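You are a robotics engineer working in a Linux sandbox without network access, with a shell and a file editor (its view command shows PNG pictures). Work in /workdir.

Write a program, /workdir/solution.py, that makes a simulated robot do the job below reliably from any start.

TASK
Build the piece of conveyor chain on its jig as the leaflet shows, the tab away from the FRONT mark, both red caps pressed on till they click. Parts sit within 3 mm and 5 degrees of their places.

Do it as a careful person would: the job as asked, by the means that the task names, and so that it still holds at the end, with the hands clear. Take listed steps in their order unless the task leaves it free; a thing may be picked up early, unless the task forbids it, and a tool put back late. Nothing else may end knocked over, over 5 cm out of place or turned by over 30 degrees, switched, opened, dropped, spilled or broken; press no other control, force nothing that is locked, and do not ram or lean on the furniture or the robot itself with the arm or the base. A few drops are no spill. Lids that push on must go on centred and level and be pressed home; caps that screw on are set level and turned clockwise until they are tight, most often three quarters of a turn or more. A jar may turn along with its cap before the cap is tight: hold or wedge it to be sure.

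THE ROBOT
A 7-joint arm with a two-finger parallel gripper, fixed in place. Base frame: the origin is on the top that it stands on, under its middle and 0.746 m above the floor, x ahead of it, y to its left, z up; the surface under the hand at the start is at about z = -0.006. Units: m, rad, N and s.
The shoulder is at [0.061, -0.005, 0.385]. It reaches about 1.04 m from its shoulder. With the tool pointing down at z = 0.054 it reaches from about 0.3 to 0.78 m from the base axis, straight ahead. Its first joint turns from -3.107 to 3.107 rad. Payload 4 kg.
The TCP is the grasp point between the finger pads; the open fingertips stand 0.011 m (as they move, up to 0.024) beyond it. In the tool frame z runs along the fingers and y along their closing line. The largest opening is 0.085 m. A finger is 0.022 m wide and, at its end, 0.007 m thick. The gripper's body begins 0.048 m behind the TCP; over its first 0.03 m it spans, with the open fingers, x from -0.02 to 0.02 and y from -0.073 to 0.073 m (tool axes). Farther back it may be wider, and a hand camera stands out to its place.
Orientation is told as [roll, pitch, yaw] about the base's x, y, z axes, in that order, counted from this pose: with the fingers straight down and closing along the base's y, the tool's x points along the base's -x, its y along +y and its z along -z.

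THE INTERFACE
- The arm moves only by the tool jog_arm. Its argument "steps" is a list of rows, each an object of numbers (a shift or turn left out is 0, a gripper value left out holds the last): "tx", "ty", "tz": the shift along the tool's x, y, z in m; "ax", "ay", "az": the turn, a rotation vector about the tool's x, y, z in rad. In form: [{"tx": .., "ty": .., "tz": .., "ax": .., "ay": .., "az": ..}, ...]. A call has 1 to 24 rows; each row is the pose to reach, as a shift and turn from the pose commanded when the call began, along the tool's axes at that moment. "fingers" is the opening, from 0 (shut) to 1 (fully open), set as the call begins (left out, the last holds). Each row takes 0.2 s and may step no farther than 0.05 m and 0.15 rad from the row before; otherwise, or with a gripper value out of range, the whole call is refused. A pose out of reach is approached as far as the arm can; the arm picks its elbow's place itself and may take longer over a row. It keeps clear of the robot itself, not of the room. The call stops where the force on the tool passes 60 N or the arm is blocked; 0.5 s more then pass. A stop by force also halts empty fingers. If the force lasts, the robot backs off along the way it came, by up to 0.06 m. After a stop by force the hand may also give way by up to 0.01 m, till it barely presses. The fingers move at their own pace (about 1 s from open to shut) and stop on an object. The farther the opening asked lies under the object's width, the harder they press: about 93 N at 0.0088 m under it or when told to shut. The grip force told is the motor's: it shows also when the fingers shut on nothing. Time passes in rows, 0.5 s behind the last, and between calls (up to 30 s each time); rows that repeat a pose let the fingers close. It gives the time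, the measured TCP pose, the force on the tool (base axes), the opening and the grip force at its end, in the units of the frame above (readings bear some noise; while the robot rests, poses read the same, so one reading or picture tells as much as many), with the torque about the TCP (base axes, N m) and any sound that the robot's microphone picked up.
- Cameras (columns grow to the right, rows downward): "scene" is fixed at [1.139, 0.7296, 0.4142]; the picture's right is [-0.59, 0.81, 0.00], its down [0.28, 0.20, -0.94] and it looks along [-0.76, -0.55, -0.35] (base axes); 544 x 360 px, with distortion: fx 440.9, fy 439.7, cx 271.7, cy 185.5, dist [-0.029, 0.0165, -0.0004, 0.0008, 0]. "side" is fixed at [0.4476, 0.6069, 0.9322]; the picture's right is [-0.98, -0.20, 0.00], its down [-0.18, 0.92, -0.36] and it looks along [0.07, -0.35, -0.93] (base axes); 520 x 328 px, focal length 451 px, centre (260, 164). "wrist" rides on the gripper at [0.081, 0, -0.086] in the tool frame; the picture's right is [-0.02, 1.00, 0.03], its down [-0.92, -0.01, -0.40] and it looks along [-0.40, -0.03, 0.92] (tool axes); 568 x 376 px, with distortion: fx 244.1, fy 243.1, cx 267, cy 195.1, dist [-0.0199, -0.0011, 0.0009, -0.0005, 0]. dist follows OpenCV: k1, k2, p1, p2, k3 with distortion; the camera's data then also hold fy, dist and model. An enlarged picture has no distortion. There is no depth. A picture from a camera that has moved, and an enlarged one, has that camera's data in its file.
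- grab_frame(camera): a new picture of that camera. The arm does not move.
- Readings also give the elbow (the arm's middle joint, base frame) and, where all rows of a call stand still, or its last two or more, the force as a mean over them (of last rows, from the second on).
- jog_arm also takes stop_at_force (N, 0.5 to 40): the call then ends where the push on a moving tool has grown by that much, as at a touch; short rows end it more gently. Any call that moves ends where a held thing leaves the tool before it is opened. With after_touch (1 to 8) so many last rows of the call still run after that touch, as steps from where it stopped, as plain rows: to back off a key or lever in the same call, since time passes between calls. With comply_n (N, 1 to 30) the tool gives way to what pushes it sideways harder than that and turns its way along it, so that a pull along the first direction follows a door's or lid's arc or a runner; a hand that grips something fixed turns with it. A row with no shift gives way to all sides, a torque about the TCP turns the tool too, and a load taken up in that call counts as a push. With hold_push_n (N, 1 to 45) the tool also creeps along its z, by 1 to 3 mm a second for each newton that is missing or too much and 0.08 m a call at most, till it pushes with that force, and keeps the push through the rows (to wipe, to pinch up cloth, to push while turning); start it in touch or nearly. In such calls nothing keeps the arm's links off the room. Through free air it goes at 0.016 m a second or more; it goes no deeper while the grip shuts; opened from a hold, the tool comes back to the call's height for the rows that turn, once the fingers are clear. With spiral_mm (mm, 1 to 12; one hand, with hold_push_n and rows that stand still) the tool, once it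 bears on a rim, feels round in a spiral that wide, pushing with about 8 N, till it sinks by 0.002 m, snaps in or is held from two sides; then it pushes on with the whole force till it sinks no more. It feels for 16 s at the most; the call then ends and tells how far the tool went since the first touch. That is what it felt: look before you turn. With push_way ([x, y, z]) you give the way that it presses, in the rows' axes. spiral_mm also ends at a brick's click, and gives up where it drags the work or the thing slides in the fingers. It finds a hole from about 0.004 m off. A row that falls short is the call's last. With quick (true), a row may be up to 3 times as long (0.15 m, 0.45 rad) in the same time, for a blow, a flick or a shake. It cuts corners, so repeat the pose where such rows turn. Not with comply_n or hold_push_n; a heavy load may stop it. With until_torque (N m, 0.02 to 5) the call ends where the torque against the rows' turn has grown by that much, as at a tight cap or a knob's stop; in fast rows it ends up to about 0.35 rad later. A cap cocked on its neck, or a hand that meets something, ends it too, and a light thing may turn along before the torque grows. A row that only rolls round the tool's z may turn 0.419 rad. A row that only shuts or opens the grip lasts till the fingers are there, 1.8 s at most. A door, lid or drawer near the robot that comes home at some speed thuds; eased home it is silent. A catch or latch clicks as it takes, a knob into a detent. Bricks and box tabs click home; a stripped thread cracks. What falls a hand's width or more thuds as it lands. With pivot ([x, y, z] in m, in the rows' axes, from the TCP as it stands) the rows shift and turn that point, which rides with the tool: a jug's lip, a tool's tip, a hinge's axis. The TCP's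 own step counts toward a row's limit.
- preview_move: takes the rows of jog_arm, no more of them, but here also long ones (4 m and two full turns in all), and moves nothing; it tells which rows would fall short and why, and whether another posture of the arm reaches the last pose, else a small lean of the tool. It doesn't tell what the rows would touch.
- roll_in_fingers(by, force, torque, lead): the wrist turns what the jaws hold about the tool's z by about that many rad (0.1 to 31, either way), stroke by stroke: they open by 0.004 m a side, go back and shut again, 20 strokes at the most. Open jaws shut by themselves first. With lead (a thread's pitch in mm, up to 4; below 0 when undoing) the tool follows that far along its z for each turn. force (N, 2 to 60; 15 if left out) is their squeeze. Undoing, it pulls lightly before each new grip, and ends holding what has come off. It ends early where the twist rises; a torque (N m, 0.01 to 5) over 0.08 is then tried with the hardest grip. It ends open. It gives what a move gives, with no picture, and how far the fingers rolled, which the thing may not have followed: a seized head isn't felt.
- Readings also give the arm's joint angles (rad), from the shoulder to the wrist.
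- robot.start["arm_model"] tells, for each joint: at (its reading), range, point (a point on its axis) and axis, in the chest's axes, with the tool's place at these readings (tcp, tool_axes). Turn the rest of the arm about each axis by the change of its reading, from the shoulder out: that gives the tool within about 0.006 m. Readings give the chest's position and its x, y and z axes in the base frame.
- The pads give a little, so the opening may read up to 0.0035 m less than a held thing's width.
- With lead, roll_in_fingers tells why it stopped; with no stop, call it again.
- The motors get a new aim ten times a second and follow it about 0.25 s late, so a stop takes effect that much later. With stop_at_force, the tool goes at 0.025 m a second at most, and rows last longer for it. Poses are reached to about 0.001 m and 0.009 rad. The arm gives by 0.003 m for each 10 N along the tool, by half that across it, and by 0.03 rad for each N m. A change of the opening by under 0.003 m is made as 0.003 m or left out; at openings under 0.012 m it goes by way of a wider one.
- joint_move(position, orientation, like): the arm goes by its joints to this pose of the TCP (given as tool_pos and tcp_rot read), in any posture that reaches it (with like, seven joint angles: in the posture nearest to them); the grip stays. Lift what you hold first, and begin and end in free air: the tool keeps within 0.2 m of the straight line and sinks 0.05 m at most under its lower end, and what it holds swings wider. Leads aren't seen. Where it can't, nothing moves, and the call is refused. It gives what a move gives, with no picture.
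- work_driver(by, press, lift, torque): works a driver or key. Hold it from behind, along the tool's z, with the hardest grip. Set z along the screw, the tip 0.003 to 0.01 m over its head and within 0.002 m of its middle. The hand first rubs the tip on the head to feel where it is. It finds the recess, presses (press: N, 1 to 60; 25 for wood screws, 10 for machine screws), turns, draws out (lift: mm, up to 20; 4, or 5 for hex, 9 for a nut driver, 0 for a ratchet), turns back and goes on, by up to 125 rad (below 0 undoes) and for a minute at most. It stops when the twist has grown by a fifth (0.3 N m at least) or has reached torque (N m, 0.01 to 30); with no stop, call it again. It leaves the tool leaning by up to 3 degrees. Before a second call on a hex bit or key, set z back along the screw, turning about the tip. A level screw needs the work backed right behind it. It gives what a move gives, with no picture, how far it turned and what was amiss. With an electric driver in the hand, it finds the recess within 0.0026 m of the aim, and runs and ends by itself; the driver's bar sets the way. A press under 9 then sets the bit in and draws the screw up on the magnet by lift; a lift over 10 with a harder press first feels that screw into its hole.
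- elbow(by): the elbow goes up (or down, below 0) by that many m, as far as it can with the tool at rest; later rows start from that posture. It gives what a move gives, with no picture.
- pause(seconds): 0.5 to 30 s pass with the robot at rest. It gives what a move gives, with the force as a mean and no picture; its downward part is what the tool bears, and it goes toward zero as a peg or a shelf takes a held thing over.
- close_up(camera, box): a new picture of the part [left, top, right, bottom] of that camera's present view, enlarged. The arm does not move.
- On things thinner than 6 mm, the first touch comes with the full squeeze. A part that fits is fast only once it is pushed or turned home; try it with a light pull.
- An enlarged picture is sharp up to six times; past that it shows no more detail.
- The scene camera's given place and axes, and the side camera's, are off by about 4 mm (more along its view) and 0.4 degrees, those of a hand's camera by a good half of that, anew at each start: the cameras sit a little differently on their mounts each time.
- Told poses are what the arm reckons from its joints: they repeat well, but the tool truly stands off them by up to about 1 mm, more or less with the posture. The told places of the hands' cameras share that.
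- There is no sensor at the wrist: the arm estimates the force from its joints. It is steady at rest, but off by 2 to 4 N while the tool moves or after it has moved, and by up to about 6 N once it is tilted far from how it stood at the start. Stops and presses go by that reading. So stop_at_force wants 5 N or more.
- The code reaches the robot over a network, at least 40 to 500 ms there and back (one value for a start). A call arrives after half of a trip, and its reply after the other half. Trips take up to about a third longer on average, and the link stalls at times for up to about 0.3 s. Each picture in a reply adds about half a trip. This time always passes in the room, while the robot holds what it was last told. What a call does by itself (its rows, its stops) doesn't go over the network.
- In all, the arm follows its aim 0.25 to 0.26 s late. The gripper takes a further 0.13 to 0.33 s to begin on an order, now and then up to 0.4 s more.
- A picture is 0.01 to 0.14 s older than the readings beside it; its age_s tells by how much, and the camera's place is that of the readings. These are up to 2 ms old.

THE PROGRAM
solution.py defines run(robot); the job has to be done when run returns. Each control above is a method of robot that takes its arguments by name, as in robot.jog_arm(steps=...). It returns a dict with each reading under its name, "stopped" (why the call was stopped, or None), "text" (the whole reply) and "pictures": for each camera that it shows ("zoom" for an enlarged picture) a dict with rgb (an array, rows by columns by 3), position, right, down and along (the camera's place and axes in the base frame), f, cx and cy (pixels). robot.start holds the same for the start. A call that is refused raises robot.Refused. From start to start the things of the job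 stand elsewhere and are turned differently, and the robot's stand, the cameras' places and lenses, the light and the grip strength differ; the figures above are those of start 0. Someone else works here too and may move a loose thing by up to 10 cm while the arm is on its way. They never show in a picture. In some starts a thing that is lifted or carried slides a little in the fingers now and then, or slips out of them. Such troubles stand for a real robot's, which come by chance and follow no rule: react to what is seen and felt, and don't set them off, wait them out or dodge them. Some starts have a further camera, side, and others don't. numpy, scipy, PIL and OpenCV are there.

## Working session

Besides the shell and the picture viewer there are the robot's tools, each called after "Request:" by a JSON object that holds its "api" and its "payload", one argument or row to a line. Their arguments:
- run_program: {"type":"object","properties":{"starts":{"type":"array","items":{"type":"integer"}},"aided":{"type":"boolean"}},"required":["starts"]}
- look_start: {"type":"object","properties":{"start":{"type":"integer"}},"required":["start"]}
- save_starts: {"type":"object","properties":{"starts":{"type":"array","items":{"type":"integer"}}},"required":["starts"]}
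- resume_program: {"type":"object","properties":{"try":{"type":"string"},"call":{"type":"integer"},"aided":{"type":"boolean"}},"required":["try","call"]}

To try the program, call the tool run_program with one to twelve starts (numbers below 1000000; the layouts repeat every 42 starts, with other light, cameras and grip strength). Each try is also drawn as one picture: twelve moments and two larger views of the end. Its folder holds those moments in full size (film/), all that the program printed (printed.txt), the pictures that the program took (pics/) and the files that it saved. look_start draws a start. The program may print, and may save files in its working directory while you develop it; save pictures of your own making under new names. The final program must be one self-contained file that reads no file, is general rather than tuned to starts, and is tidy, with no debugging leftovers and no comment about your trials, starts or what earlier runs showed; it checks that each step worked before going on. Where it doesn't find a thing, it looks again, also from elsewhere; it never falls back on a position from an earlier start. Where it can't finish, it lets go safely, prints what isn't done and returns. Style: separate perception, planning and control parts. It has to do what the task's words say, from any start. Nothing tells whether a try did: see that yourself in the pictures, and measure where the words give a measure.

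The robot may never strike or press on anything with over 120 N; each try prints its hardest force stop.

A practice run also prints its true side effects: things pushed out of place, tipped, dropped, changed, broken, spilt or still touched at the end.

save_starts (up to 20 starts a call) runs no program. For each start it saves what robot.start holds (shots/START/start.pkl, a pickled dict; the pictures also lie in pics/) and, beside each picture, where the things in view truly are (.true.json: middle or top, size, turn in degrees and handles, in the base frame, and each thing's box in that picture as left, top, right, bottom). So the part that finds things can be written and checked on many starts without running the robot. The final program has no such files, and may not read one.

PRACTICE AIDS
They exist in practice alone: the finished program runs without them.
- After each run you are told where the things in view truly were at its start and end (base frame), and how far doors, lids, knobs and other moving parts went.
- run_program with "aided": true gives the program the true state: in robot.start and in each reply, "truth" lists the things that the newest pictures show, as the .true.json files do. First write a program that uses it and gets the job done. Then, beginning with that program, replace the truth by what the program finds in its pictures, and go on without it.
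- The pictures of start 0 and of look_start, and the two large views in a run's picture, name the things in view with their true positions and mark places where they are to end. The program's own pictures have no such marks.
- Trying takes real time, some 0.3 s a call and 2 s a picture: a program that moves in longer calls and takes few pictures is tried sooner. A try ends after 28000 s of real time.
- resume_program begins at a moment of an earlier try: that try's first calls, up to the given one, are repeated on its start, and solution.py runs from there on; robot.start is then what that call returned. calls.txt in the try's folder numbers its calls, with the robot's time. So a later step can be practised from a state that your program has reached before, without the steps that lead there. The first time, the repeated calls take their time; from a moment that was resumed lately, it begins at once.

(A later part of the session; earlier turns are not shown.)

```bash
cd /workdir; cat src/80_build.py
```

```text
# =============================================================================
# Control: the job
# =============================================================================


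def seek_jig(arm):
    """Looks down from above, first where the fixed camera shows small things, then all round."""
    hint = guess_work_centre(View(arm.robot.start["pictures"]["scene"]))
    azimuth = arm.reach.azimuth(arm.pose[:3, 3] if hint is None else hint)
    arm.move(shifted(arm.pose, z=max(HIGH_LEVEL - arm.pose[2, 3], 0)))
    side = np.pi + np.copysign(np.pi / 2, arm.reading["joint angles"][6])
    for distance, sweep in product((0.62, 0.52), (0, 0.4, -0.4, 0.9, -0.9, 1.5, -1.5)):
        centre = turn(z=azimuth + sweep) @ (0.55, 0, 0)
        arm.move(viewpoints(arm.reach, arm.mount, centre, distance, [azimuth + sweep + side], 9 * DEG)[0])
        if (jig := find_jig(arm.look(), centre)) is not None:
            yield jig


def measure_jig(arm, jig):
    """Measures camera and jig from four sides, and their height by a touch. Gives the scene, or None."""
    uprights = sorted((make_pose(jig.position, tool_axes(yaw_of(jig.pose) + k * np.pi / 2)) for k in range(4)),
                      key=arm.reach.twist, reverse=bool(arm.reach.twist(arm.pose) > 0))
    arm.move(shifted(uprights[0], z=0.4))
    views = []
    for tool in uprights:
        distance, slant = (0.27, 15 * DEG) if abs(tool[:3, 0] @ jig.pose[:3, 0]) > 0.7 else (0.19, 22 * DEG)
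        arm.move(viewpoints(arm.reach, arm.mount, jig.position, distance, [yaw_and_lean(tool)[0]], slant)[0])
        views.append(arm.look(jig.corners, 0.012))
    mount, jig, support = calibrate(views, arm.mount, jig)
    block = jig.to_world((0, 0, JIG.solids[1].z1))
    above = make_pose(block + (0, 0, 0.075), uprights[2][:3, :3])
    if support > 0.45:
        arm.move(above, fingers=0.0)
        arm.move(shifted(above, z=-0.035))
        if not arm.move(shifted(above, z=-0.07), 0.002, stop_at_force=6):
            arm.settle()
            error = arm.pose[2, 3] - fingertip_depth(0) - block[2]
            if abs(error) < 0.01:
                arm.move(above)
                arm.mount = shifted(mount, z=-error)
                return Scene(jig.at(shifted(jig.pose, z=error)), Palette(views, jig))
    arm.move(shifted(arm.aim, z=HIGH_LEVEL - arm.aim[2, 3]), fingers=1.0)
    return None


@dataclass
class Hold:
    """The part in the fingers. `body`, and its pose as it was `taken`, are in the tool frame."""
    kind: Kind
    body: Body
    width: float
    taken: np.ndarray

    @property
    def secure(self):
        return self.body.position[2] - self.taken[2, 3] < 0.006


MAX_ATTEMPTS = 16


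class Builder:
    """Fetches the parts one by one and sets them on the jig."""

    def __init__(self, arm, scene):
        self.arm, self.scene = arm, scene
        self.hold = None
        self.shunned = []

    # ----- getting about -----

    def follow_route(self, goal):
        load = [Body(hand_envelope(round(self.arm.opening, 3), 0.0), np.eye(4))]
        load += [self.hold.body] if self.hold else []
        route = plan_route(Room(self.scene), self.arm.path, self.arm.aim, goal, load)
        return all(self.arm.move(pose) for pose in route)

    def travel(self, goal):
        """Goes to the goal over whatever is in the way. If the arm falls short, tries from a plain posture."""
        arm = self.arm
        return self.follow_route(goal) or not arm.reading["stopped"] and arm.straighten() and self.follow_route(goal)

    def carried(self):
        """The held part where it is now, as a list of one body or none."""
        return [self.hold.body.at(self.arm.pose @ self.hold.body.pose)] if self.hold else []

    def require(self, arrived):
        if self.hold and not self.arm.grips(self.hold.width):
            raise Trouble(f"the {self.hold.kind.name} slipped out of the fingers")
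        if not arrived:
            raise Trouble("the arm did not get where it was sent")

    def look_from_above(self, point, distance, yaws):
        tool = plan_view_pose(Room(self.scene), self.arm.reach, self.arm.mount, point, distance, yaws)
        if tool is not None:
            self.travel(tool)
            self.arm.set_opening(FULL_OPENING)
            self.arm.raise_elbow()
            if self.arm.contorted and self.arm.straighten():
                self.travel(tool)
        return tool is not None

    # ----- finding -----

    def survey(self, fallen=None, distance=0.44, ys=(0.0,)):
        """Looks over the whole work area, strip by strip."""
        jig, sights = self.scene.jig, []
        yaws = sorted((yaw_of(jig.pose), yaw_of(jig.pose) + np.pi),
                      key=lambda yaw: abs(self.arm.reach.twist(make_pose(jig.position, tool_axes(yaw)))))
        for y, x in product(ys, (-0.33, -0.11, 0.11, 0.33)):
            centre = transform(jig.pose, (x, y, 0))
            if self.look_from_above(centre, distance, yaws[:1]) or self.look_from_above(centre, distance, yaws[1:]):
                strip = transform(jig.pose, grid((x - 0.15, x + 0.15), (y - 0.25, y + 0.25), [0]))
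                sights.append((self.arm.look(strip), centre))
        if self.scene.leaflet is None:
            self.scene.leaflet = find_leaflet([view for view, _ in sights], self.scene.palette, jig)
            self.arm.reach.obstacle = self.scene.leaflet
        for view, centre in sights:
            self.scene.update(view, centre, 0.2, 0.3, fallen)

    def look_at_patch(self, point, half, spin=0.0):
        """A picture of the patch round a point, with the hand turned by about the spin from how it stands."""
        point = np.array([*point[:2], self.scene.floor])
        yaw = yaw_and_lean(self.arm.aim)[0] + spin
        self.look_from_above(point, max(2 * half, 0.22), yaw + np.array([0, 1, -1, 2, -2, 3, -3, 4]) * np.pi / 4)
        return self.arm.look(point + half * np.array([(1, 0, 0), (-1, 0, 0), (0, 1, 0), (0, -1, 0)]))

    def look_about(self, point, half, fallen=None, spin=0.0):
        view = self.look_at_patch(point, half, spin)
        self.scene.update(view, point, half, half, fallen)
        return view

    def look_all_round(self, point, half, kind):
        """Looks from three sides for a part that has fallen onto other things."""
        views = [self.look_at_patch(point, half + 0.05, spin * DEG) for spin in (0, 120, 120)]
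        self.scene.add_strewn(views, kind, point, half)

    def clear_up_doubts(self, kind):
        for part in self.scene.doubtful(kind)[:3]:
            if part in self.scene.loose:
                self.look_all_round(middle_of(part.body), 0.04, kind)

    def search(self, kind, lost_at):
        """Looks ever more widely till all loose parts of the kind are known, however they lie."""
        scene, last_seen = self.scene, [lost_at] * (lost_at is not None)
        fixtures = [*scene.jig.to_world(grid((-70, 70), [0], [0]))] + ([scene.rest.position] if scene.rest else [])
        stages = [*[partial(self.look_about, point, half, kind, spin)
                    for point in last_seen for half, spin in ((0.15, 0), (0.2, np.pi / 2))],
                  partial(self.survey, kind),
                  *[partial(self.look_all_round, point, 0.1, kind) for point in last_seen + fixtures],
                  partial(self.survey, kind, 0.36, (-0.2, 0.1))]
        for stage in stages:
            stage()
            self.clear_up_doubts(kind)
            if not scene.lacks(kind):
                return

    def find(self, kind, lost_at=None):
        """A loose part of the kind, freshly seen, with the picture that shows it."""
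        if lost_at is None:
            self.clear_up_doubts(kind)
        if lost_at is not None or self.scene.lacks(kind):
            self.search(kind, lost_at)
        place = self.scene.jig.position if lost_at is None else lost_at
        for _ in range(4):
            part = self.scene.nearest(kind, place)
            if part is None:
                break
            place = part.body.position
            view = self.look_about(place, 0.12)
            part = self.scene.nearest(kind, place)
            if part is not None and norm(part.body.position - place) < 0.04:
                return part, view
            if self.scene.lacks(kind):
                self.search(kind, place)
        raise Missing(f"no loose {kind.name} is to be seen")

    # ----- picking -----

    def line_up(self, part, seat, view):
        """Brings the open hand before the part, till a close look bears the plan out."""
        arm, scene = self.arm, self.scene
        for _ in range(4):
            grasp = (plan_grasp(scene, arm.reach, part, scene.seated(seat), arm.aim, self.shunned)
                     or plan_grasp(scene, arm.reach, part, None, arm.aim, self.shunned, SKEWS))
            if grasp is None:
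                self.drag(part)
                raise Trouble(f"the fingers can't get at the {part.kind.name}")
            self.shunned.append(grasp.tool)
            arm.set_opening(grasp.opening)
            self.require(self.travel(grasp.tool @ make_pose((0, 0, -APPROACH))))
            seen = scene.refit_part(arm.look(part.body.corners, 0.008), part, [view])
            if seen.merit < POOR_MERIT:
                scene.loose.remove(part)
                raise Trouble(f"the {part.kind.name} is no longer where it was seen")
            motion = seen.body.pose @ inv(part.body.pose)
            change = norm(seen.body.corners - part.body.corners, axis=1).max()
            part.body, part.flat = seen.body, seen.flat
            if change < 0.003:
                return replace(grasp, tool=motion @ grasp.tool)
            self.shunned.pop()
        raise Trouble(f"the {part.kind.name} looks different each time")

    def drag(self, part):
        """Sets the shut fingers on a part that they can't get round, and draws it into the open."""
        arm = self.arm
        if plan := plan_drag(self.scene, arm.reach, part, self.shunned):
            tool, shift = plan
            self.shunned.append(tool)
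            arm.set_opening(0)
            self.require(self.travel(shifted(tool, z=0.02)))
            arm.push(shifted(tool, z=-0.003), 7)
            arm.move(shifted(arm.aim, *shift), 0.004, stop_at_force=22)

    def pick(self, part, grasp):
        arm = self.arm
        self.require(arm.move(grasp.tool @ make_pose((0, 0, 0.003 - APPROACH))))
        if arm.push(grasp.tool, 8) > 0.002:
            raise Trouble(f"the fingers met something beside the {part.kind.name}")
        arm.close_on(grasp.width)
        if not arm.grips(grasp.width) or arm.opening > grasp.width + 0.002 and grasp.square:
            raise Trouble(f"the fingers did not close on the {part.kind.name}")
        self.scene.loose.remove(part)
        self.hold = Hold(part.kind, part.body.at(grasp.held), grasp.width, grasp.held)
        if grasp.square:
            self.shunned.pop()
        self.require(arm.move(shifted(arm.aim, z=0.025), 0.01))
        self.check_hold()

    def check_hold(self):
        """Measures how the part sits in the fingers."""
        hold = self.hold
        view = self.arm.look(hold.body.at(self.arm.pose @ hold.body.pose).corners, 0.008)
        guess = hold.body.at(view.hand.pose @ hold.body.pose)
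        seen = self.scene.fit_held(view, hold.kind, guess, slack=False)
        if seen.merit < 0.8 or norm(seen.body.corners - guess.corners, axis=1).max() > 0.0015:
            seen = max(seen, self.scene.fit_held(view, hold.kind, guess, slack=True), key=lambda part: part.merit)
        if seen.merit < POOR_MERIT:
            raise Trouble(f"the {hold.kind.name} can't be made out in the fingers")
        hold.body = seen.body.at(inv(view.hand.pose) @ seen.body.pose)

    def let_go(self, opening):
        """Opens the fingers and draws them back the way they came: down with a part, else along the tool."""
        arm, held, self.hold = self.arm, self.hold, None
        arm.set_opening(opening)
        arm.move(shifted(arm.aim, z=0.05) if held else arm.aim @ make_pose((0, 0, -APPROACH)), 0.015)

    def lay_down(self):
        """Sets the held part on a free patch of the bench, to be taken up anew."""
        arm, hold = self.arm, self.hold
        tool = plan_laying_down(self.scene, arm.reach, hold.kind, hold.body, hold.width, arm.aim)
        if tool is None:
            raise Trouble(f"there is no room to put the {hold.kind.name} down")
        self.require(self.travel(shifted(tool, z=0.02)))
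        arm.push(shifted(tool, z=-0.002), 6)
        self.scene.loose.append(Part(hold.kind, hold.body.at(tool @ hold.body.pose), FAIR_MERIT))
        self.let_go(opening_for(max(hold.width, arm.opening), 2 * MM))

    # ----- placing -----

    def hover(self, seat):
        """Holds the part over its seat. Gives the tool's pose for the seated part and the opening, or None."""
        arm, scene, hold = self.arm, self.scene, self.hold
        target = scene.seated(seat)
        height = max(body.corners[:, 2].max() for body in scene.assembly()) + 0.012 - target.corners[:, 2].min()
        for _ in range(4):
            target = scene.seated(seat)
            release = plan_release(Room(scene), arm.reach, hold.kind, target, hold.body.pose, hold.width, arm.aim)
            if release is None or not hold.secure:
                return None
            pose, opening = release
            planned = pose @ inv(hold.body.pose)
            self.require(self.travel(shifted(planned, z=height)))
            nearby = scene.jig.to_world(grid(np.clip((seat.x - 90, seat.x + 90), -125, 125), (-40, 40), [12]))
            scene.refit_jig(arm.look(nearby, 0.004), self.carried())
            self.check_hold()
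            tool = scene.seated(seat).pose @ inv(target.pose) @ pose @ inv(hold.body.pose)
            if norm(tool[:3, 3] - planned[:3, 3]) < 0.003 and angle_between(tool, planned) < 3 * DEG:
                self.require(arm.move(shifted(tool, z=height - 0.006)))
                return tool, opening
        return None

    def insert(self, seat, tool):
        """Feels the part onto its pins and slides it down to its seat."""
        arm = self.arm
        entry = (seat.entry - seat.z) * MM * self.scene.jig.scale
        middle = make_pose(self.scene.seated(seat).position)

        def height():
            return arm.pose[2, 3] - tool[2, 3]

        for twist in (0, 0.8 * DEG, -0.8 * DEG):
            aimed = middle @ level_pose((0, 0, 0), twist) @ inv(middle) @ tool
            arm.push(shifted(aimed, z=entry + 0.002), 10)
            arm.move(shifted(arm.aim, z=-0.006), 0.002)
            if height() > entry - 0.0022:
                arm.feel_round(10)
            self.require(True)
            if height() < entry - 0.0022:
                break
            arm.move(shifted(arm.pose, z=0.002))
        else:
            raise Trouble(f"the {seat.kind.name} does not go on")
        slack = 0.004 if seat.kind is CAPS else 0.0015
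        arm.push(shifted(arm.aim, z=tool[2, 3] - 0.0015 - arm.aim[2, 3]), 15)
        if height() > slack:
            arm.feel_round(20)
        if height() > slack:
            raise Trouble(f"the {seat.kind.name} jams on its way down")

    def press_cap(self, seat):
        """Presses on the cap with the shut fingers. Tells whether it clicked."""
        arm, cap = self.arm, self.scene.seated(seat)
        top = (*cap.position[:2], cap.corners[:, 2].max() + fingertip_depth(0))
        tool = min((make_pose(top, tool_axes(yaw_of(cap.pose) + k * np.pi / 2)) for k in range(4)),
                   key=lambda tool: arm.reach.strain(tool) + 0.1 * angle_between(tool, arm.aim))
        self.require(self.travel(shifted(tool, z=0.025)))
        arm.set_opening(0)
        arm.clicked = False
        arm.push(tool, 8)
        clicked = arm.press_till_click()
        arm.move(shifted(tool, z=0.04), 0.015)
        return clicked

    def place(self, seat):
        """Sets the held part on its seat. Tells whether the hand fitted there, holding it as it did."""
        found = self.hover(seat)
        if found is None:
            return False
        tool, opening = found
        self.arm.clicked = False
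        self.insert(seat, tool)
        if seat.kind is CAPS:
            self.arm.press_till_click()
        self.arm.ease_off()
        self.scene.built.append(seat)
        self.let_go(opening)
        return True

    def glance(self, seat, margin=0.012):
        """The seat's part as it shows from where the hand is."""
        return self.scene.fit_seated(self.arm.look(self.scene.seated(seat).corners, margin), seat, self.carried())

    def inspect(self, seat):
        """Makes sure, from several sides if need be, that a part sits home. One that doesn't is loose again."""
        arm, scene, fits = self.arm, self.scene, []
        for spin in (0, np.pi / 2, np.pi / 2):
            if spin:
                yaw = yaw_and_lean(arm.aim)[0]
                self.look_from_above(scene.seated(seat).position, 0.19, [yaw + spin, yaw - 2 * spin])
                scene.refit_jig(arm.look(scene.jig.corners))
            fits.append(self.glance(seat, 0.03 if spin else 0.012))
            if scene.sits_well(fits[-1], seat):
                return fits[-1]
        self.reject(seat, best_of(fits), "does not sit right")

    def reject(self, seat, part, fault):
        self.scene.built.remove(seat)
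        if part.merit > FAIR_MERIT:
            self.scene.loose.append(part)
        raise Trouble(f"the {seat.kind.name} {fault}")

    def confirm(self, seat, clicked):
        """Makes sure that the part just seated is home and, if it is a cap, that it has clicked."""
        clicked = seat.kind is not CAPS or clicked or self.press_cap(seat)
        part = self.inspect(seat)
        if not clicked:
            self.reject(seat, part, "did not click")

    def review(self):
        """Makes sure that nothing built so far has been knocked off."""
        scene = self.scene
        if scene.built:
            yaws = yaw_and_lean(self.arm.aim)[0] + np.array([0, 1, -1, 2]) * np.pi / 2
            self.look_from_above(scene.jig.position, 0.3, yaws)
            scene.refit_jig(self.arm.look(scene.jig.corners))
        for seat in scene.top_seats():
            self.inspect(seat)

    # ----- the steps -----

    def recover(self):
        """Gets the hand free and empty after a mishap. Gives where the part in work was last."""
        arm = self.arm
        place = arm.pose[:3, 3]
        if self.hold and arm.grips(self.hold.width):
            arm.move(shifted(arm.pose, z=0.03), 0.01)
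            try:
                self.lay_down()
                return arm.pose[:3, 3]
            except Trouble:
                place = arm.pose[:3, 3]
                if arm.grips(self.hold.width):
                    arm.push(shifted(arm.aim, z=self.scene.floor - arm.aim[2, 3]), 6)
        self.let_go(opening_for(arm.opening, 2 * MM))
        return place

    def install(self, seat, lost_at):
        """One attempt to fill the seat."""
        scene = self.scene
        part, view = self.find(seat.kind, lost_at)
        if scene.sits_well(part, seat):
            scene.loose.remove(part)
            scene.built.append(seat)
            return self.confirm(seat, clicked=False)
        beside = [other for other in scene.top_seats() if gap_between(part.body, scene.seated(other)) < 0.03]
        if lost_at is not None and not beside:
            self.review()
        grasp = self.line_up(part, seat, view)
        self.pick(part, grasp)
        intact = all(scene.sits_well(self.glance(other), other) for other in beside)
        if not (intact and grasp.square and self.place(seat)):
            self.shunned = []
            raise Trouble(f"the {seat.kind.name} has to be laid down first")
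        self.confirm(seat, self.arm.clicked)

    def build(self):
        """Fills the seats in their order, recovering from mishaps as long as that seems of use."""
        self.survey()
        attempts, lost_at = Counter(), None
        while True:
            seat = next(iter(self.scene.vacant_seats()), None)
            try:
                if seat is None:
                    return self.review()
                self.install(seat, lost_at)
                self.shunned, lost_at = [], None
            except Trouble as trouble:
                lost_at = self.recover()
                attempts[seat] += 1
                if attempts[seat] == MAX_ATTEMPTS:
                    raise Missing(trouble) from None
                print(f"Trying again: {trouble}.")


def run(robot):
    arm = Arm(robot)
    scene = next(filter(None, (measure_jig(arm, jig) for jig in seek_jig(arm))), None)
    if scene is None:
        print("Nothing is built: the jig was not found.")
        return
    try:
        Builder(arm, scene).build()
        print("The chain is built.")
    except Missing as reason:
        print(f"Stopped because {reason}. Not fitted: {', '.join(seat.kind.name for seat in scene.vacant_seats())}.")
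    arm.move(shifted(arm.aim, z=0.1))
```

```bash
cd /workdir; cat src/40_parts.py src/45_scene.py
```

```text
# =============================================================================
# Perception: finding things
# =============================================================================


class Palette:
    """Tells colours apart under the present light, against the white of the jig's label."""

    def __init__(self, views, jig):
        label = jig.to_world(grid(np.linspace(-24, 24, 30), np.linspace(-6, 6, 8) + JIG_LABEL.y, [JIG_LABEL.z1]))
        around = jig.to_world(grid(np.linspace(-150, 150, 30), (-110, -90, -70, 70, 90, 110), [0]))
        self.white = np.percentile(self._tones(views, label), 75, axis=0)
        bench = np.median(self._tones(views, around), axis=0) - self.white
        self.bench_warmth, self.bench_light = min(bench[0] - bench[1], -0.1), bench.mean()

    @staticmethod
    def _tones(views, points):
        return np.vstack([sample(view.tones, view.project(points)[None])[0][view.sees(points)] for view in views])

    def masks(self, view):
        tones = view.tones - self.white.astype(np.float32)
        warmth, blueness, light = tones[..., 0] - tones[..., 1], tones[..., 2] - tones[..., 1], tones.mean(2)
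        not_green = warmth > self.bench_warmth * 0.45
        grey = not_green & (warmth < 0.12) & (blueness > -0.1)
        return {"red": warmth > 0.33,
                "yellow": not_green & (warmth < 0.33) & (warmth - blueness > 0.2),
                "wood": (warmth > 0.06) & (warmth < 0.5) & (warmth - blueness > 0.15),
                "black": grey & (light < -0.4) | (light < self.bench_light - 0.35) & (warmth < 0.12),
                "steel": grey & (light > -1.0),
                "paper": grey & (light > -0.4)}


POOR_MERIT, FAIR_MERIT, SURE_MERIT = 0.45, 0.52, 0.72
ASKEW_PENALTY = 0.1


@dataclass(eq=False)
class Part:
    """A part as it was last seen, and how well the picture bore it out.

    If it seemed propped up on something, `flat` is where it would be if it lay squarely after all.
    It is `confirmed` once pictures from several sides agree on it.
    """
    kind: Kind
    body: Body
    merit: float = 0.0
    flat: Body = None
    confirmed: bool = False

    @property
    def sure(self):
        """One picture is enough only for a part that shows well and stands upright."""
        return self.confirmed or bool(self.merit > SURE_MERIT and not self.flat and tilt_of(self.body.pose) < 2 * DEG)


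def best_of(parts):
    return max(parts, key=lambda part: part.merit)


def shown_skin(body, eye):
    """Points on the faces that show their colour to the eye, and the colours.

    Faces that look downward, and the sides of steel, mirror the bench instead.
    """
    points, colours = body.shape.skin
    world = body.to_world(points)
    upward = body.distance(world + (0, 0, MM)) / MM > np.where(colours == "steel", 0.6, -0.25)
    shown = upward & ~body.shape.hides(points, body.to_drawing(eye))
    return world[shown], colours[shown]


def colour_agreement(view, masks, body, covers=()):
    """The share of the body's visible faces that have their colour, in the worst of its colours."""
    points, colours = shown_skin(body, view.eye)
    seen = view.sees(points, covers)
    columns, rows = np.round(view.project(points)).astype(int).T
    shares = [masks[colour][rows[which], columns[which]].mean()
              for colour in set(colours) if (which := seen & (colours == colour)).sum() > 3]
    return min(shares, default=0.5)


def colour_scores(view, masks, body, shifts):
    """A quick measure of the colour agreement at each of the shifts."""
    points, colours = shown_skin(body, view.eye)
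    if not len(points) or not len(shifts):
        return np.full(len(shifts), 0.5)
    thin = slice(None, None, 1 + len(points) // 14)
    rows = zip(colours[thin], view.project_shifted(points[thin], shifts))
    return np.mean([sample(masks[colour].view(np.uint8), pixels[None])[0] for colour, pixels in rows], axis=0)


def resting(shape, scale, roll):
    """The shape lying with that roll on a level top, its middle over the origin."""
    body = Body(shape, make_pose(axes=turn(x=roll * DEG)), scale)
    low, high = body.corners.min(0), body.corners.max(0)
    return body.at(shifted(body.pose, *-(low + high)[:2] / 2, -low[2]))


def middle_of(body):
    return body.to_world((body.shape.corners.min(0) + body.shape.corners.max(0)) / 2)


def end_for_end(body):
    """The body turned over about its x, in the same room."""
    return body.at(body.pose @ make_pose((0, 0, body.shape.corners[:, 2].max() * MM * body.scale), turn(x=np.pi)))


def rough_poses(sketch, model, spots, yaws, covers):
    """Tries the model at all spots and yaws. Gives the best try in each patch, best first."""
    patches = np.unique(np.floor(spots / (0.036, 0.036, 0.004)), axis=0, return_inverse=True)[1].ravel()
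    tries = []
    for patch in range(patches.max() + 1):
        here = spots[patches == patch]
        middle, best = here.mean(0), (0.0, None)
        for yaw in yaws:
            body = model.at(level_pose(middle, yaw) @ model.pose)
            colour = colour_scores(sketch.view, sketch.masks, body, here - middle)
            shifts, colour = here[colour > 0.45] - middle, colour[colour > 0.45]
            if len(shifts):
                scores = sketch.closeness(*sketch.outline(body, 100, covers), shifts, 0.004) * (2 + colour) / 3
                if scores.max() > best[0]:
                    best = scores.max(), body.at(shifted(body.pose, *shifts[scores.argmax()]))
        if best[0] > 0.42:
            tries.append(best)
    bodies = [body for _, body in sorted(tries, key=lambda entry: -entry[0])]
    return [body for k, body in enumerate(bodies)
            if all(norm(body.position - better.position) > 0.007 for better in bodies[:k])]


def shows_wrong_end(view, cap):
    """Is a dark bore to be seen where the cap's shut end should be, or none at its open end?"""
    facing = unit(view.eye - middle_of(cap)) @ cap.pose[:3, 2]
    height = CAP.corners[:, 2].max() * (facing > 0)
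    inner, outer = (cap.to_world(Prism(height, height, r).rim(True)[0]) for r in (3.0, 5.6))
    if abs(facing) < 0.3 or view.sees(outer).mean() < 0.8:
        return False
    middle, rim = (np.median(sample(view.tones, view.project(ring)[None])[..., 0]) for ring in (inner, outer))
    return (rim - middle > 0.17) == (facing > 0)


def merit_of(view, masks, body, covers=()):
    """How well the picture bears the body out, from 0 to 1."""
    merit = edge_support(view, body, covers) * min(1.0, 0.3 + colour_agreement(view, masks, body, covers) * 1.2)
    return 0.65 * merit if body.shape is CAP and shows_wrong_end(view, body) else merit


def fit_part(sketch, guess, covers, earlier=()):
    """The part near the guess: lying squarely or, if that fits much better, propped up on something."""
    view, masks = sketch.view, sketch.masks
    yaw = 8 if guess.kind.period or tilt_of(guess.body.pose) > 0.5 else 0

    def settled(start, reaches):
        body = fit_edges([view], start, freedom(4, 4, 0.6, yaw=yaw), reaches, covers, make_pose(middle_of(start)))
        return Part(guess.kind, body, merit_of(view, masks, body, covers))

    part = settled(guess.flat or guess.body, (3, 2, 1, 0.6))
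    if part.merit < 0.8:
        _, start = shaken([sketch], guess.flat or guess.body, covers, LEVEL_SHAKE)
        part = best_of([part, settled(start, (1.2, 0.6))])
    if part.merit > 0.88:
        return part
    start = guess.body if guess.flat else part.body
    askew = fit_edges([*earlier, view], start, freedom(6, 6, 10, 12, 12, yaw), (4, 3, 2.5, 2, 1.5), covers)
    askew = fit_edges([view], askew, freedom(2, 2, 2, 4, 4, yaw), (1, 0.6), covers)
    return best_of([part, Part(guess.kind, askew, merit_of(view, masks, askew, covers) - ASKEW_PENALTY, part.body)])


def coloured_spots(view, mask, spots, small_only):
    """The spots with some of the mask's colour about them, leaving out wide areas of it if asked."""
    if not len(spots):
        return spots
    width = int(np.clip(0.048 / view.pixel_size(spots.mean(0)), 4, 120))
    mask = mask.astype(np.uint8)
    if small_only:
        mask -= cv2.morphologyEx(mask, cv2.MORPH_OPEN, np.ones((width, width), np.uint8))
    density = cv2.blur(mask.astype(np.float32), (width // 2, width // 2))
    columns, rows = np.clip(view.project(spots + (0, 0, 0.008)), 0, view.size - 1).astype(int).T
    return spots[density[rows, columns] > 0.12]


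def near_colour(view, masks, kind, points):
    """Which of the points have some of the kind's colours about them in the picture?"""
    mask = np.any([masks[colour] for colour in set(kind.shape.skin[1])], axis=0).astype(np.float32)
    width = int(np.clip(0.03 * view.focal[0] / view.eye[2], 4, 120))
    columns, rows = np.clip(view.project(points), 0, view.size - 1).astype(int).T
    return cv2.blur(mask, (2 * width, 2 * width) if kind.period else (width, width))[rows, columns] > 0.06


SEARCH_STEP = 0.003


def find_parts(sketch, kind, scale, spots, covers, rolls):
    """The parts of one kind that rest on any of the spots, with any of the rolls."""
    found = []
    for roll in rolls if len(spots) else ():
        period = kind.period if roll % 180 == 0 else 2 * np.pi
        yaws = np.arange(0, max(period, 0.01), 7.5 * DEG if kind.period else 15 * DEG)
        guesses = rough_poses(sketch, resting(kind.shape, scale, roll), spots, yaws, covers)
        found += [fit_part(sketch, Part(kind, guess), covers) for guess in guesses[:10]]
    return [part for part in found
            if part.merit > FAIR_MERIT and sketch.view.sees(part.body.corners, covers).mean() > 0.5]


def all_turns(kind):
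    """Axes for a part of the kind that cover, coarsely, every way that it can be turned."""
    step = 22.5 * DEG
    for tilt in np.arange(5 if kind.two_sided else 9) * step:
        ways = max(1, round(kind.period * np.sin(tilt) / step))
        period = 2 * np.pi if np.sin(tilt) > 0.1 else max(kind.period, 0.01)
        for way, yaw in product(range(ways), np.arange(0, period, 10 * DEG if kind.period else 15 * DEG)):
            yield turn(z=yaw) @ turn(x=tilt) @ turn(z=kind.period * way / ways)


class Sketch:
    """The edges in a view that belong to no known thing, as the distance to the nearest one of each direction."""

    DIRECTIONS = 12

    def __init__(self, view, masks, known):
        self.view, self.masks, self.free = view, masks, unclaimed(view, known)
        x, y = view.gradients
        xx, xy, yy = (cv2.GaussianBlur((a * b).sum(2), (0, 0), 1) for a, b in ((x, x), (x, y), (y, y)))
        angles, strength = np.arctan2(2 * xy, xx - yy) / 2, np.sqrt(np.hypot(2 * xy, xx - yy))
        pixels, across = np.dstack(np.meshgrid(*map(np.arange, view.size))), np.dstack([np.cos(angles), np.sin(angles)])
        beside = np.maximum(sample(strength, pixels + across), sample(strength, pixels - across))
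        edges = (strength > np.maximum(beside, 0.7 * EDGE_FAINT)) & (self.free > 0)
        self.distances = np.array([
            cv2.distanceTransform((~edges | (np.abs(np.sin(angles - angle)) > 0.26)).view(np.uint8), cv2.DIST_L2, 3)
            for angle in np.arange(self.DIRECTIONS) * np.pi / self.DIRECTIONS])

    def outline(self, body, count, covers=None):
        """About so many of the body's edge points, with their normals in the picture."""
        points, tangents = (body.shape.visible_edges(body.to_drawing(self.view.eye)) if covers is None
                            else expected_edges(self.view, body, covers))
        thin = slice(None, None, 1 + len(points) // count)
        world = body.to_world(points[thin])
        return world, self.view.edge_normals(world, tangents[thin] @ body.pose[:3, :3].T)[1]

    def closeness(self, points, normals, shifts, reach):
        """How near the outline lies to edges of its own direction at each shift: from 0, beyond the reach, to 1."""
        if len(points) < 8:
            return np.zeros(shifts.shape[-2])
        pixels = (self.view.project_shifted(points, shifts) + 0.5).astype(np.int32)
        columns, rows = (np.clip(pixels[..., k], 0, self.view.size[k] - 1) for k in range(2))
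        directions = np.round(np.arctan2(normals[:, 1:], normals[:, :1]) / np.pi * self.DIRECTIONS).astype(int)
        gaps = self.distances[directions % self.DIRECTIONS, rows, columns] * self.view.pixel_size(points.mean(0))
        whole = max(two_way_count(normals, np.ones(len(points))), 0.7 * len(points), 25)
        return two_way_count(normals, np.maximum(1 - gaps / reach, 0)) / whole


def strewn_poses(sketches, kind, scale, middles):
    """Tries the part, turned every way, at all the middles. Gives the tries that all sketches bear out best."""
    centre, tries, kept = middles.mean(0), [], []
    for axes in all_turns(kind):
        body = Body(kind.shape, make_pose(axes=axes), scale)
        body = body.at(shifted(body.pose, *centre - middle_of(body)))
        shifts, misses = middles - centre, np.zeros(len(middles))
        for sketch, limit in zip(sketches, (0.9, 1.1, 1.3)):
            misses += 1 - colour_scores(sketch.view, sketch.masks, body, shifts)
            shifts, misses = shifts[misses < limit], misses[misses < limit]
        if not len(shifts):
            continue
        scores = sum(sketch.closeness(*sketch.outline(body, 60), shifts, 0.004) for sketch in sketches) - 0.3 * misses
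        for _ in range(2):
            best = shifts[scores.argmax()]
            tries.append((scores.max(), best, body))
            scores[norm(shifts - best, axis=1) < 0.015] = -1
    for _, shift, body in sorted(tries, key=lambda entry: -entry[0]):
        if len(kept) < 48 and sum(norm(other - shift) < 0.015 for other, _ in kept) < 20:
            kept.append((shift, body))
    return [body.at(shifted(body.pose, *shift)) for shift, body in kept]


LEVEL_SHAKE, FREE_SHAKE = (0.5, 0.5, 0, 0, 0, 0.5), (0.4, 0.4, 0.8, 0.8, 0.8, 0.5)


def shaken(sketches, body, covers, shake=FREE_SHAKE):
    """Shakes the body, ever more gently, toward where it fits the sketches best. Gives that fit and the body."""
    random, radius = np.random.default_rng(0), norm(body.corners - middle_of(body), axis=1).mean()
    for reach in np.array([4, 4, 3.2, 2.6, 2.1, 1.7, 1.4, 1.2]) * MM:
        changes = random.normal(size=(300, 6)) * shake * reach / np.repeat((1, radius), 3)
        middle, scores = middle_of(body), 0
        for sketch in sketches:
            points, normals = sketch.outline(body, 100, covers)
            shifts = changes[:, :3] + np.cross(changes[:, 3:], points[:, None] - middle)
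            scores = scores + sketch.closeness(points, normals, shifts, reach)
        body = varied(body, np.r_[changes[np.argsort(-scores)[:6]].mean(0), 0], make_pose(middle))
    return scores.max(), body


def find_strewn(sketches, kind, guesses, covers):
    """The parts that the guesses lead to and that the sketches, taken from several sides, bear out."""
    found = []
    for _, body in sorted((shaken(sketches, guess, covers) for guess in guesses), key=lambda fit: -fit[0])[:12]:
        body = fit_edges([sketch.view for sketch in sketches], body, freedom(3, 3, 5, 8, 8, 8), (1.2, 0.8, 0.6),
                         covers, make_pose(middle_of(body)))
        merit = np.mean([merit_of(sketch.view, sketch.masks, body, covers) for sketch in sketches])
        own = np.median([own_support(sketch.view, body, covers, sketch.free) for sketch in sketches])
        if merit > FAIR_MERIT and own > POOR_MERIT:
            found.append(Part(kind, body, merit, confirmed=True))
    return found


def slid_poses(view, guess, pads):
    """The likeliest ways for a held body to have slid and swung between the pads."""
    shifts = grid(np.arange(-12, 13), [0], np.arange(-8, 25)) * MM @ pads[:3, :3].T
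    tries = []
    for swing, spin in product(np.arange(-36, 37, 4) * DEG, (0, -4 * DEG, 4 * DEG)):
        body = varied(guess, np.array([0, 0, 0, 0, swing, spin, 0]), pads)
        scores = edge_scores(view, body, shifts, MM)
        tries.append((scores.max(), body.at(shifted(body.pose, *shifts[scores.argmax()]))))
    return [body for _, body in sorted(tries, key=lambda entry: -entry[0])[:12]]


def distinct(parts):
    """Of the finds that claim the same room, only the best, best first. A bush link also passes for a bare plate."""
    kept = []
    for part in sorted(parts, key=lambda part: -part.merit - 0.15 * (part.kind is BUSH_LINKS) - 0.2 * part.confirmed):
        if all(np.mean(other.body.distance(part.body.corners) < 0.003) < 0.2
               and norm((middle_of(other.body) - middle_of(part.body))[:2]) > 0.014 for other in kept):
            kept.append(part)
    return kept


def largest_blob(mask, closing):
    mask = cv2.morphologyEx(mask.astype(np.uint8), cv2.MORPH_OPEN, np.ones((3, 3), np.uint8))
    mask = cv2.morphologyEx(mask, cv2.MORPH_CLOSE, np.ones((closing, closing), np.uint8))
    labels, _ = ndimage.label(mask)
    sizes = np.bincount(labels.ravel(), minlength=2)[1:]
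    return np.argwhere(labels == sizes.argmax() + 1)[:, ::-1].astype(float)


def find_rest(view, masks, height, known=None):
    """The wooden rest of the inner plates. Where the picture shows too little of it, the known one."""
    pixels = largest_blob(masks["wood"], 1)
    if not len(pixels):
        return known
    middle = view.on_plane(pixels, height + REST_BOARD * MM).mean(0)
    if len(pixels) * view.pixel_size(middle) ** 2 < 0.005:
        return known
    steps = np.arange(-0.09, 0.09, 0.006)
    spots = grid(steps, steps, [0.0]) + middle
    board = grid(np.linspace(-47, 47, 9), np.linspace(-90, 90, 17), [0.0]) * MM
    yaws, wood = np.arange(0, np.pi, 5 * DEG), masks["wood"].astype(np.float32)
    shares = np.array([sample(wood, view.project((board @ turn(z=yaw).T)[:, None] + spots)).mean(0) for yaw in yaws])
    if shares.max() < 0.5:
        return known
    yaw, spot = np.unravel_index(shares.argmax(), shares.shape)
    guess = Body(REST, level_pose(spots[spot] - (0, 0, REST_BOARD * MM), yaws[yaw]))
    rest = fit_edges([view], guess, freedom(10, 10, yaw=8), (8, 6, 4, 3, 2, 1))
    agrees = known is not None and np.median(known.distance(rest.corners[view.sees(rest.corners)])) < 0.003
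    return known if agrees and view.sees(rest.corners).mean() < 0.7 else rest


LEAFLET_SLANT = 60 * DEG


def find_leaflet(views, palette, jig):
    """The leaflet as a board that leans away from the jig, from its lower edge. Or None."""
    sheets = []
    for view in views:
        paper = palette.masks(view)["paper"].copy()
        paper[paper] = view.sees(view.on_plane(np.argwhere(paper)[:, ::-1], jig.position[2]), [jig, STAND])
        pixels = largest_blob(paper, 5)
        if len(pixels) * view.pixel_size(jig.position) ** 2 > 0.003:
            sheets.append(view.on_plane(pixels[::3], jig.position[2]) - jig.position)
    if not sheets:
        return None
    paper = np.vstack(sheets)
    yaws = np.arange(0, 2 * np.pi, DEG)
    gaps = [np.percentile(paper @ turn(z=yaw)[:, 1], 0.5) for yaw in yaws]
    axes, gap = turn(z=yaws[np.argmax(gaps)]), max(gaps)
    foot = paper[paper @ axes[:, 1] < gap + 0.025] @ axes[:, 0]
    if gap < 0.08 or np.ptp(foot) > 0.8:
        return None
    half = np.ptp(foot) / 2 / MM + 5
    origin = jig.position + axes @ ((foot.min() + foot.max()) / 2, gap, 0)
    board = Shape([Prism(-170, 3, a=half, b=175, y=175)])
    return Body(board, make_pose(origin, axes @ turn(x=LEAFLET_SLANT)))



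class Scene:
    """What is known of the bench: the jig with what is built on it, and everything loose."""

    def __init__(self, jig, palette):
        self.jig, self.palette = jig, palette
        self.floor = jig.position[2]
        self.rest = self.leaflet = None
        self.loose = []
        self.built = []

    def seated(self, seat):
        """The seat's part as it should sit."""
        return Body(seat.kind.shape, make_pose(self.jig.to_world((seat.x, 0, seat.z)), self.jig.pose[:3, :3]),
                    self.jig.scale)

    def assembly(self, without=None):
        return [self.jig] + [self.seated(seat) for seat in self.built if seat is not without]

    def fixed(self):
        """The things that a loose part can lie on."""
        return self.assembly() + [self.rest] * (self.rest is not None)

    def vacant_seats(self):
        return [seat for seat in SEATS if seat not in self.built]

    def top_seats(self):
        """The built seats whose parts have nothing on top of them yet."""
        return [seat for seat in self.built if all(
            other.z <= seat.z or gap_between(self.seated(other), self.seated(seat)) > 0.002 for other in self.built)]

    def nearest(self, kind, point):
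        """The nearest loose part of the kind; a doubtful one only where there is no sure one."""
        return min((part for part in self.loose if part.kind is kind), default=None,
                   key=lambda part: (not part.sure, norm(part.body.position - point)))

    def wanted(self, kind):
        """How many parts of the kind are still to be fitted."""
        return sum(seat.kind is kind for seat in self.vacant_seats())

    def surplus(self, kind):
        """How many more loose parts of the kind are known for sure than are wanted."""
        return sum(part.kind is kind and part.sure for part in self.loose) - self.wanted(kind)

    def lacks(self, kind):
        return self.surplus(kind) < 0

    def doubtful(self, kind):
        """The loose parts of the kind that aren't known for sure, the likeliest first."""
        return sorted((part for part in self.loose if part.kind is kind and not part.sure), key=lambda p: -p.merit)

    def bodies(self, without=None):
        fixtures = [body for body in (STAND, self.rest, self.leaflet) if body is not None]
        return self.assembly(without) + fixtures + [part.body for part in self.loose if part is not without]

    def covers(self, point, without=None):
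        """What stands near enough to the point to hide it."""
        return [body for body in self.bodies(without)
                if body is not self.rest and body is not self.leaflet and body.distance(point) < 0.07]

    def spots(self, centre, half_x, half_y):
        """Where parts can rest in a patch that lies square with the jig: on the bench, and on jig or rest."""
        offsets = grid(np.arange(-half_x, half_x, SEARCH_STEP), np.arange(-half_y, half_y, SEARCH_STEP), [0.0])
        points = offsets @ self.jig.pose[:3, :3].T + (*centre[:2], self.floor)
        taken = self.jig.distance(points + (0, 0, 0.003)) < 0
        raised = [points[taken] + (0, 0, JIG.solids[0].z1 * MM * self.jig.scale)]
        if self.rest is not None:
            on_rest = self.rest.distance(points + (0, 0, 0.003)) < 0
            on_rails = on_rest & (np.abs(self.rest.to_drawing(points)[:, 0]) < 20)
            raised += [points[on_rails] + (0, 0, REST_TOP * MM), points[on_rest & ~on_rails] + (0, 0, REST_BOARD * MM)]
            taken |= on_rest
        return points[~taken], np.vstack(raised)

    def update(self, view, centre, half_x, half_y, fallen=None):
        """Takes in what the picture shows of a patch. Parts of the kind `fallen` may lie any way up."""
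        masks, covers = self.palette.masks(view), self.assembly() + [STAND]
        self.rest = find_rest(view, masks, self.floor, self.rest)
        sketch, screens = Sketch(view, masks, self.fixed()), [STAND] + [self.leaflet] * (self.leaflet is not None)
        low, raised = (spots[view.sees(spots, screens)] for spots in self.spots(centre, half_x, half_y))
        found = []
        for kind in filter(self.wanted, KINDS):
            grey, mask = kind.colour in ("black", "steel"), masks[kind.colour]
            if kind is fallen:
                spots = np.vstack([low, raised])
                spots, rolls = spots[near_colour(view, masks, kind, spots + (0, 0, 0.01))], kind.lies
            else:
                spots, rolls = coloured_spots(view, mask, np.vstack([low, raised]), grey), kind.lies[:1]
            found += find_parts(sketch, kind, self.jig.scale, spots, covers, rolls)
        self.loose = [part for known in self.loose if (part := self.seen_again(sketch, known, covers))]
        free, accepted = sketch.free, []
        for part in distinct([part for part in self.loose + found if self.has_room(part.body)]):
            if part in self.loose or own_support(view, part.body, covers, free) > POOR_MERIT:
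                free = free * unclaimed(view, [part.body])
                accepted.append(part)
        self.add(accepted)

    @staticmethod
    def seen_again(sketch, known, covers):
        """What is known of a loose part after this picture, or None if it is gone."""
        if sketch.view.sees(known.body.corners, covers).mean() < 0.9:
            return known
        part = fit_part(sketch, known, covers)
        if part.merit < POOR_MERIT:
            return None
        stayed = norm((part.flat or part.body).corners - known.body.corners, axis=1).max() < 0.002
        return known if stayed and (known.confirmed or known.merit > part.merit) else part

    def add(self, parts):
        """Adds finds to the loose parts. Doubtful ones go once there are enough sure ones."""
        self.loose = distinct([part for part in self.loose + parts if self.has_room(part.body)])
        self.loose = [part for part in self.loose if part.sure or self.lacks(part.kind)]

    def add_strewn(self, views, kind, centre, half):
        """Takes in a part that lies or leans anyhow on other things, from pictures of several sides."""
        doubtful = [part for part in self.doubtful(kind) if norm((middle_of(part.body) - centre)[:2]) < half]
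        self.loose = [part for part in self.loose if part not in doubtful]
        others = self.fixed() + [part.body for part in self.loose if part.sure and self.surplus(part.kind) <= 0]
        sketches = [Sketch(view, self.palette.masks(view), others) for view in views]
        steps = np.arange(-half, half, SEARCH_STEP)
        middles = grid(steps, steps, np.arange(0.003, 0.1, 0.006)) + (*centre[:2], self.floor)
        gaps = np.min([body.distance(middles) for body in others] + [middles[:, 2] - self.floor], axis=0)
        middles = middles[(gaps > -0.006) & (gaps < 0.027)]
        for sketch in sketches:
            middles = middles[near_colour(sketch.view, sketch.masks, kind, middles)]
        guesses = strewn_poses(sketches, kind, self.jig.scale, middles[:30000]) if len(middles) else []
        self.add(find_strewn(sketches, kind, guesses + [part.body for part in doubtful], self.assembly()))

    def has_room(self, body):
        """Could a loose part be there, neither sunk in the bench nor in the assembly?"""
        points = np.vstack([body.corners, body.to_world(body.shape.skin[0])])
        inside = np.min([other.distance(points) for other in self.assembly()], axis=0)
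        return points[:, 2].min() > self.floor - 0.012 and np.mean(inside < -0.003) < 0.1 and not any(
            norm(middle_of(other) - middle_of(body)) < 0.012 for other in self.assembly() if other.shape is body.shape)

    def refit_part(self, view, part, earlier):
        """Measures a loose part again in a closer picture."""
        covers = self.covers(part.body.position, part)
        shifts, scores = slide_search(view, part.body, 0.006, 0.0015, covers)
        guess = part.body.at(shifted(part.body.pose, *shifts[(scores - 8 * norm(shifts, axis=1)).argmax()]))
        guesses = [replace(part, body=guess)] + [Part(CAPS, end_for_end(guess))] * (part.kind is CAPS)
        sketch = Sketch(view, self.palette.masks(view), [])
        return best_of(fit_part(sketch, guess, covers, earlier) for guess in guesses)

    def refit_jig(self, view, also_hiding=()):
        """Measures the jig again, so that it shares the arm's error in its present posture."""
        covers = self.assembly()[1:] + list(also_hiding)
        jig = fit_edges([view], self.jig.at(shifted(self.jig.pose, z=self.floor - self.jig.position[2])),
                        freedom(1.5, 1.5, 0.3, yaw=0.2), (2, 1.2, 0.7), covers)
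        if edge_support(view, jig, covers) > 0.4:
            self.jig = jig

    def fit_held(self, view, kind, guess, slack):
        """The part between the pads. With slack it may have slid along them and swung about their closing line."""
        pads, fewest = view.hand.pose @ make_pose((0, 0, 0.012)), max(0.9 * len(expected_edges(view, guess)[0]), 25)
        if slack:
            bodies = [fit_edges([view], start, freedom(3, 0.7, 3, 0.5, 8, 3), (3, 2, 1.2, 0.7, 0.4), frame=pads)
                      for start in [guess] + slid_poses(view, guess, pads)]
        else:
            bodies = [fit_edges([view], guess, freedom(1, 0.7, 0.6, 0.5, 1.5, 2), (2, 1.2, 0.7, 0.4), frame=pads)]
        return best_of(Part(kind, body, edge_support(view, body, fewest=fewest)) for body in bodies)

    def fit_seated(self, view, seat, also_hiding=()):
        """The part on its seat, or higher up on its pins, as the picture shows it."""
        covers, masks, fits = self.assembly(without=seat) + list(also_hiding), self.palette.masks(view), []
        for height in np.arange(0, 80 - seat.z, 3) * MM:
            guess = self.seated(seat)
            body = fit_edges([view], guess.at(shifted(guess.pose, z=height)),
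                             freedom(0.4, 0.4, 2, 3, 3, 1), (2, 1.2, 0.7, 0.4), covers)
            fits.append(Part(seat.kind, body, merit_of(view, masks, body, covers) - ASKEW_PENALTY * (height > 0)))
            if fits[-1].merit > 0.75:
                break
        return best_of(fits)

    def sits_well(self, part, seat):
        offset = norm(middle_of(part.body) - middle_of(self.seated(seat)))
        return part.merit > POOR_MERIT and offset < 0.002 and tilt_of(part.body.pose) < 4 * DEG
```

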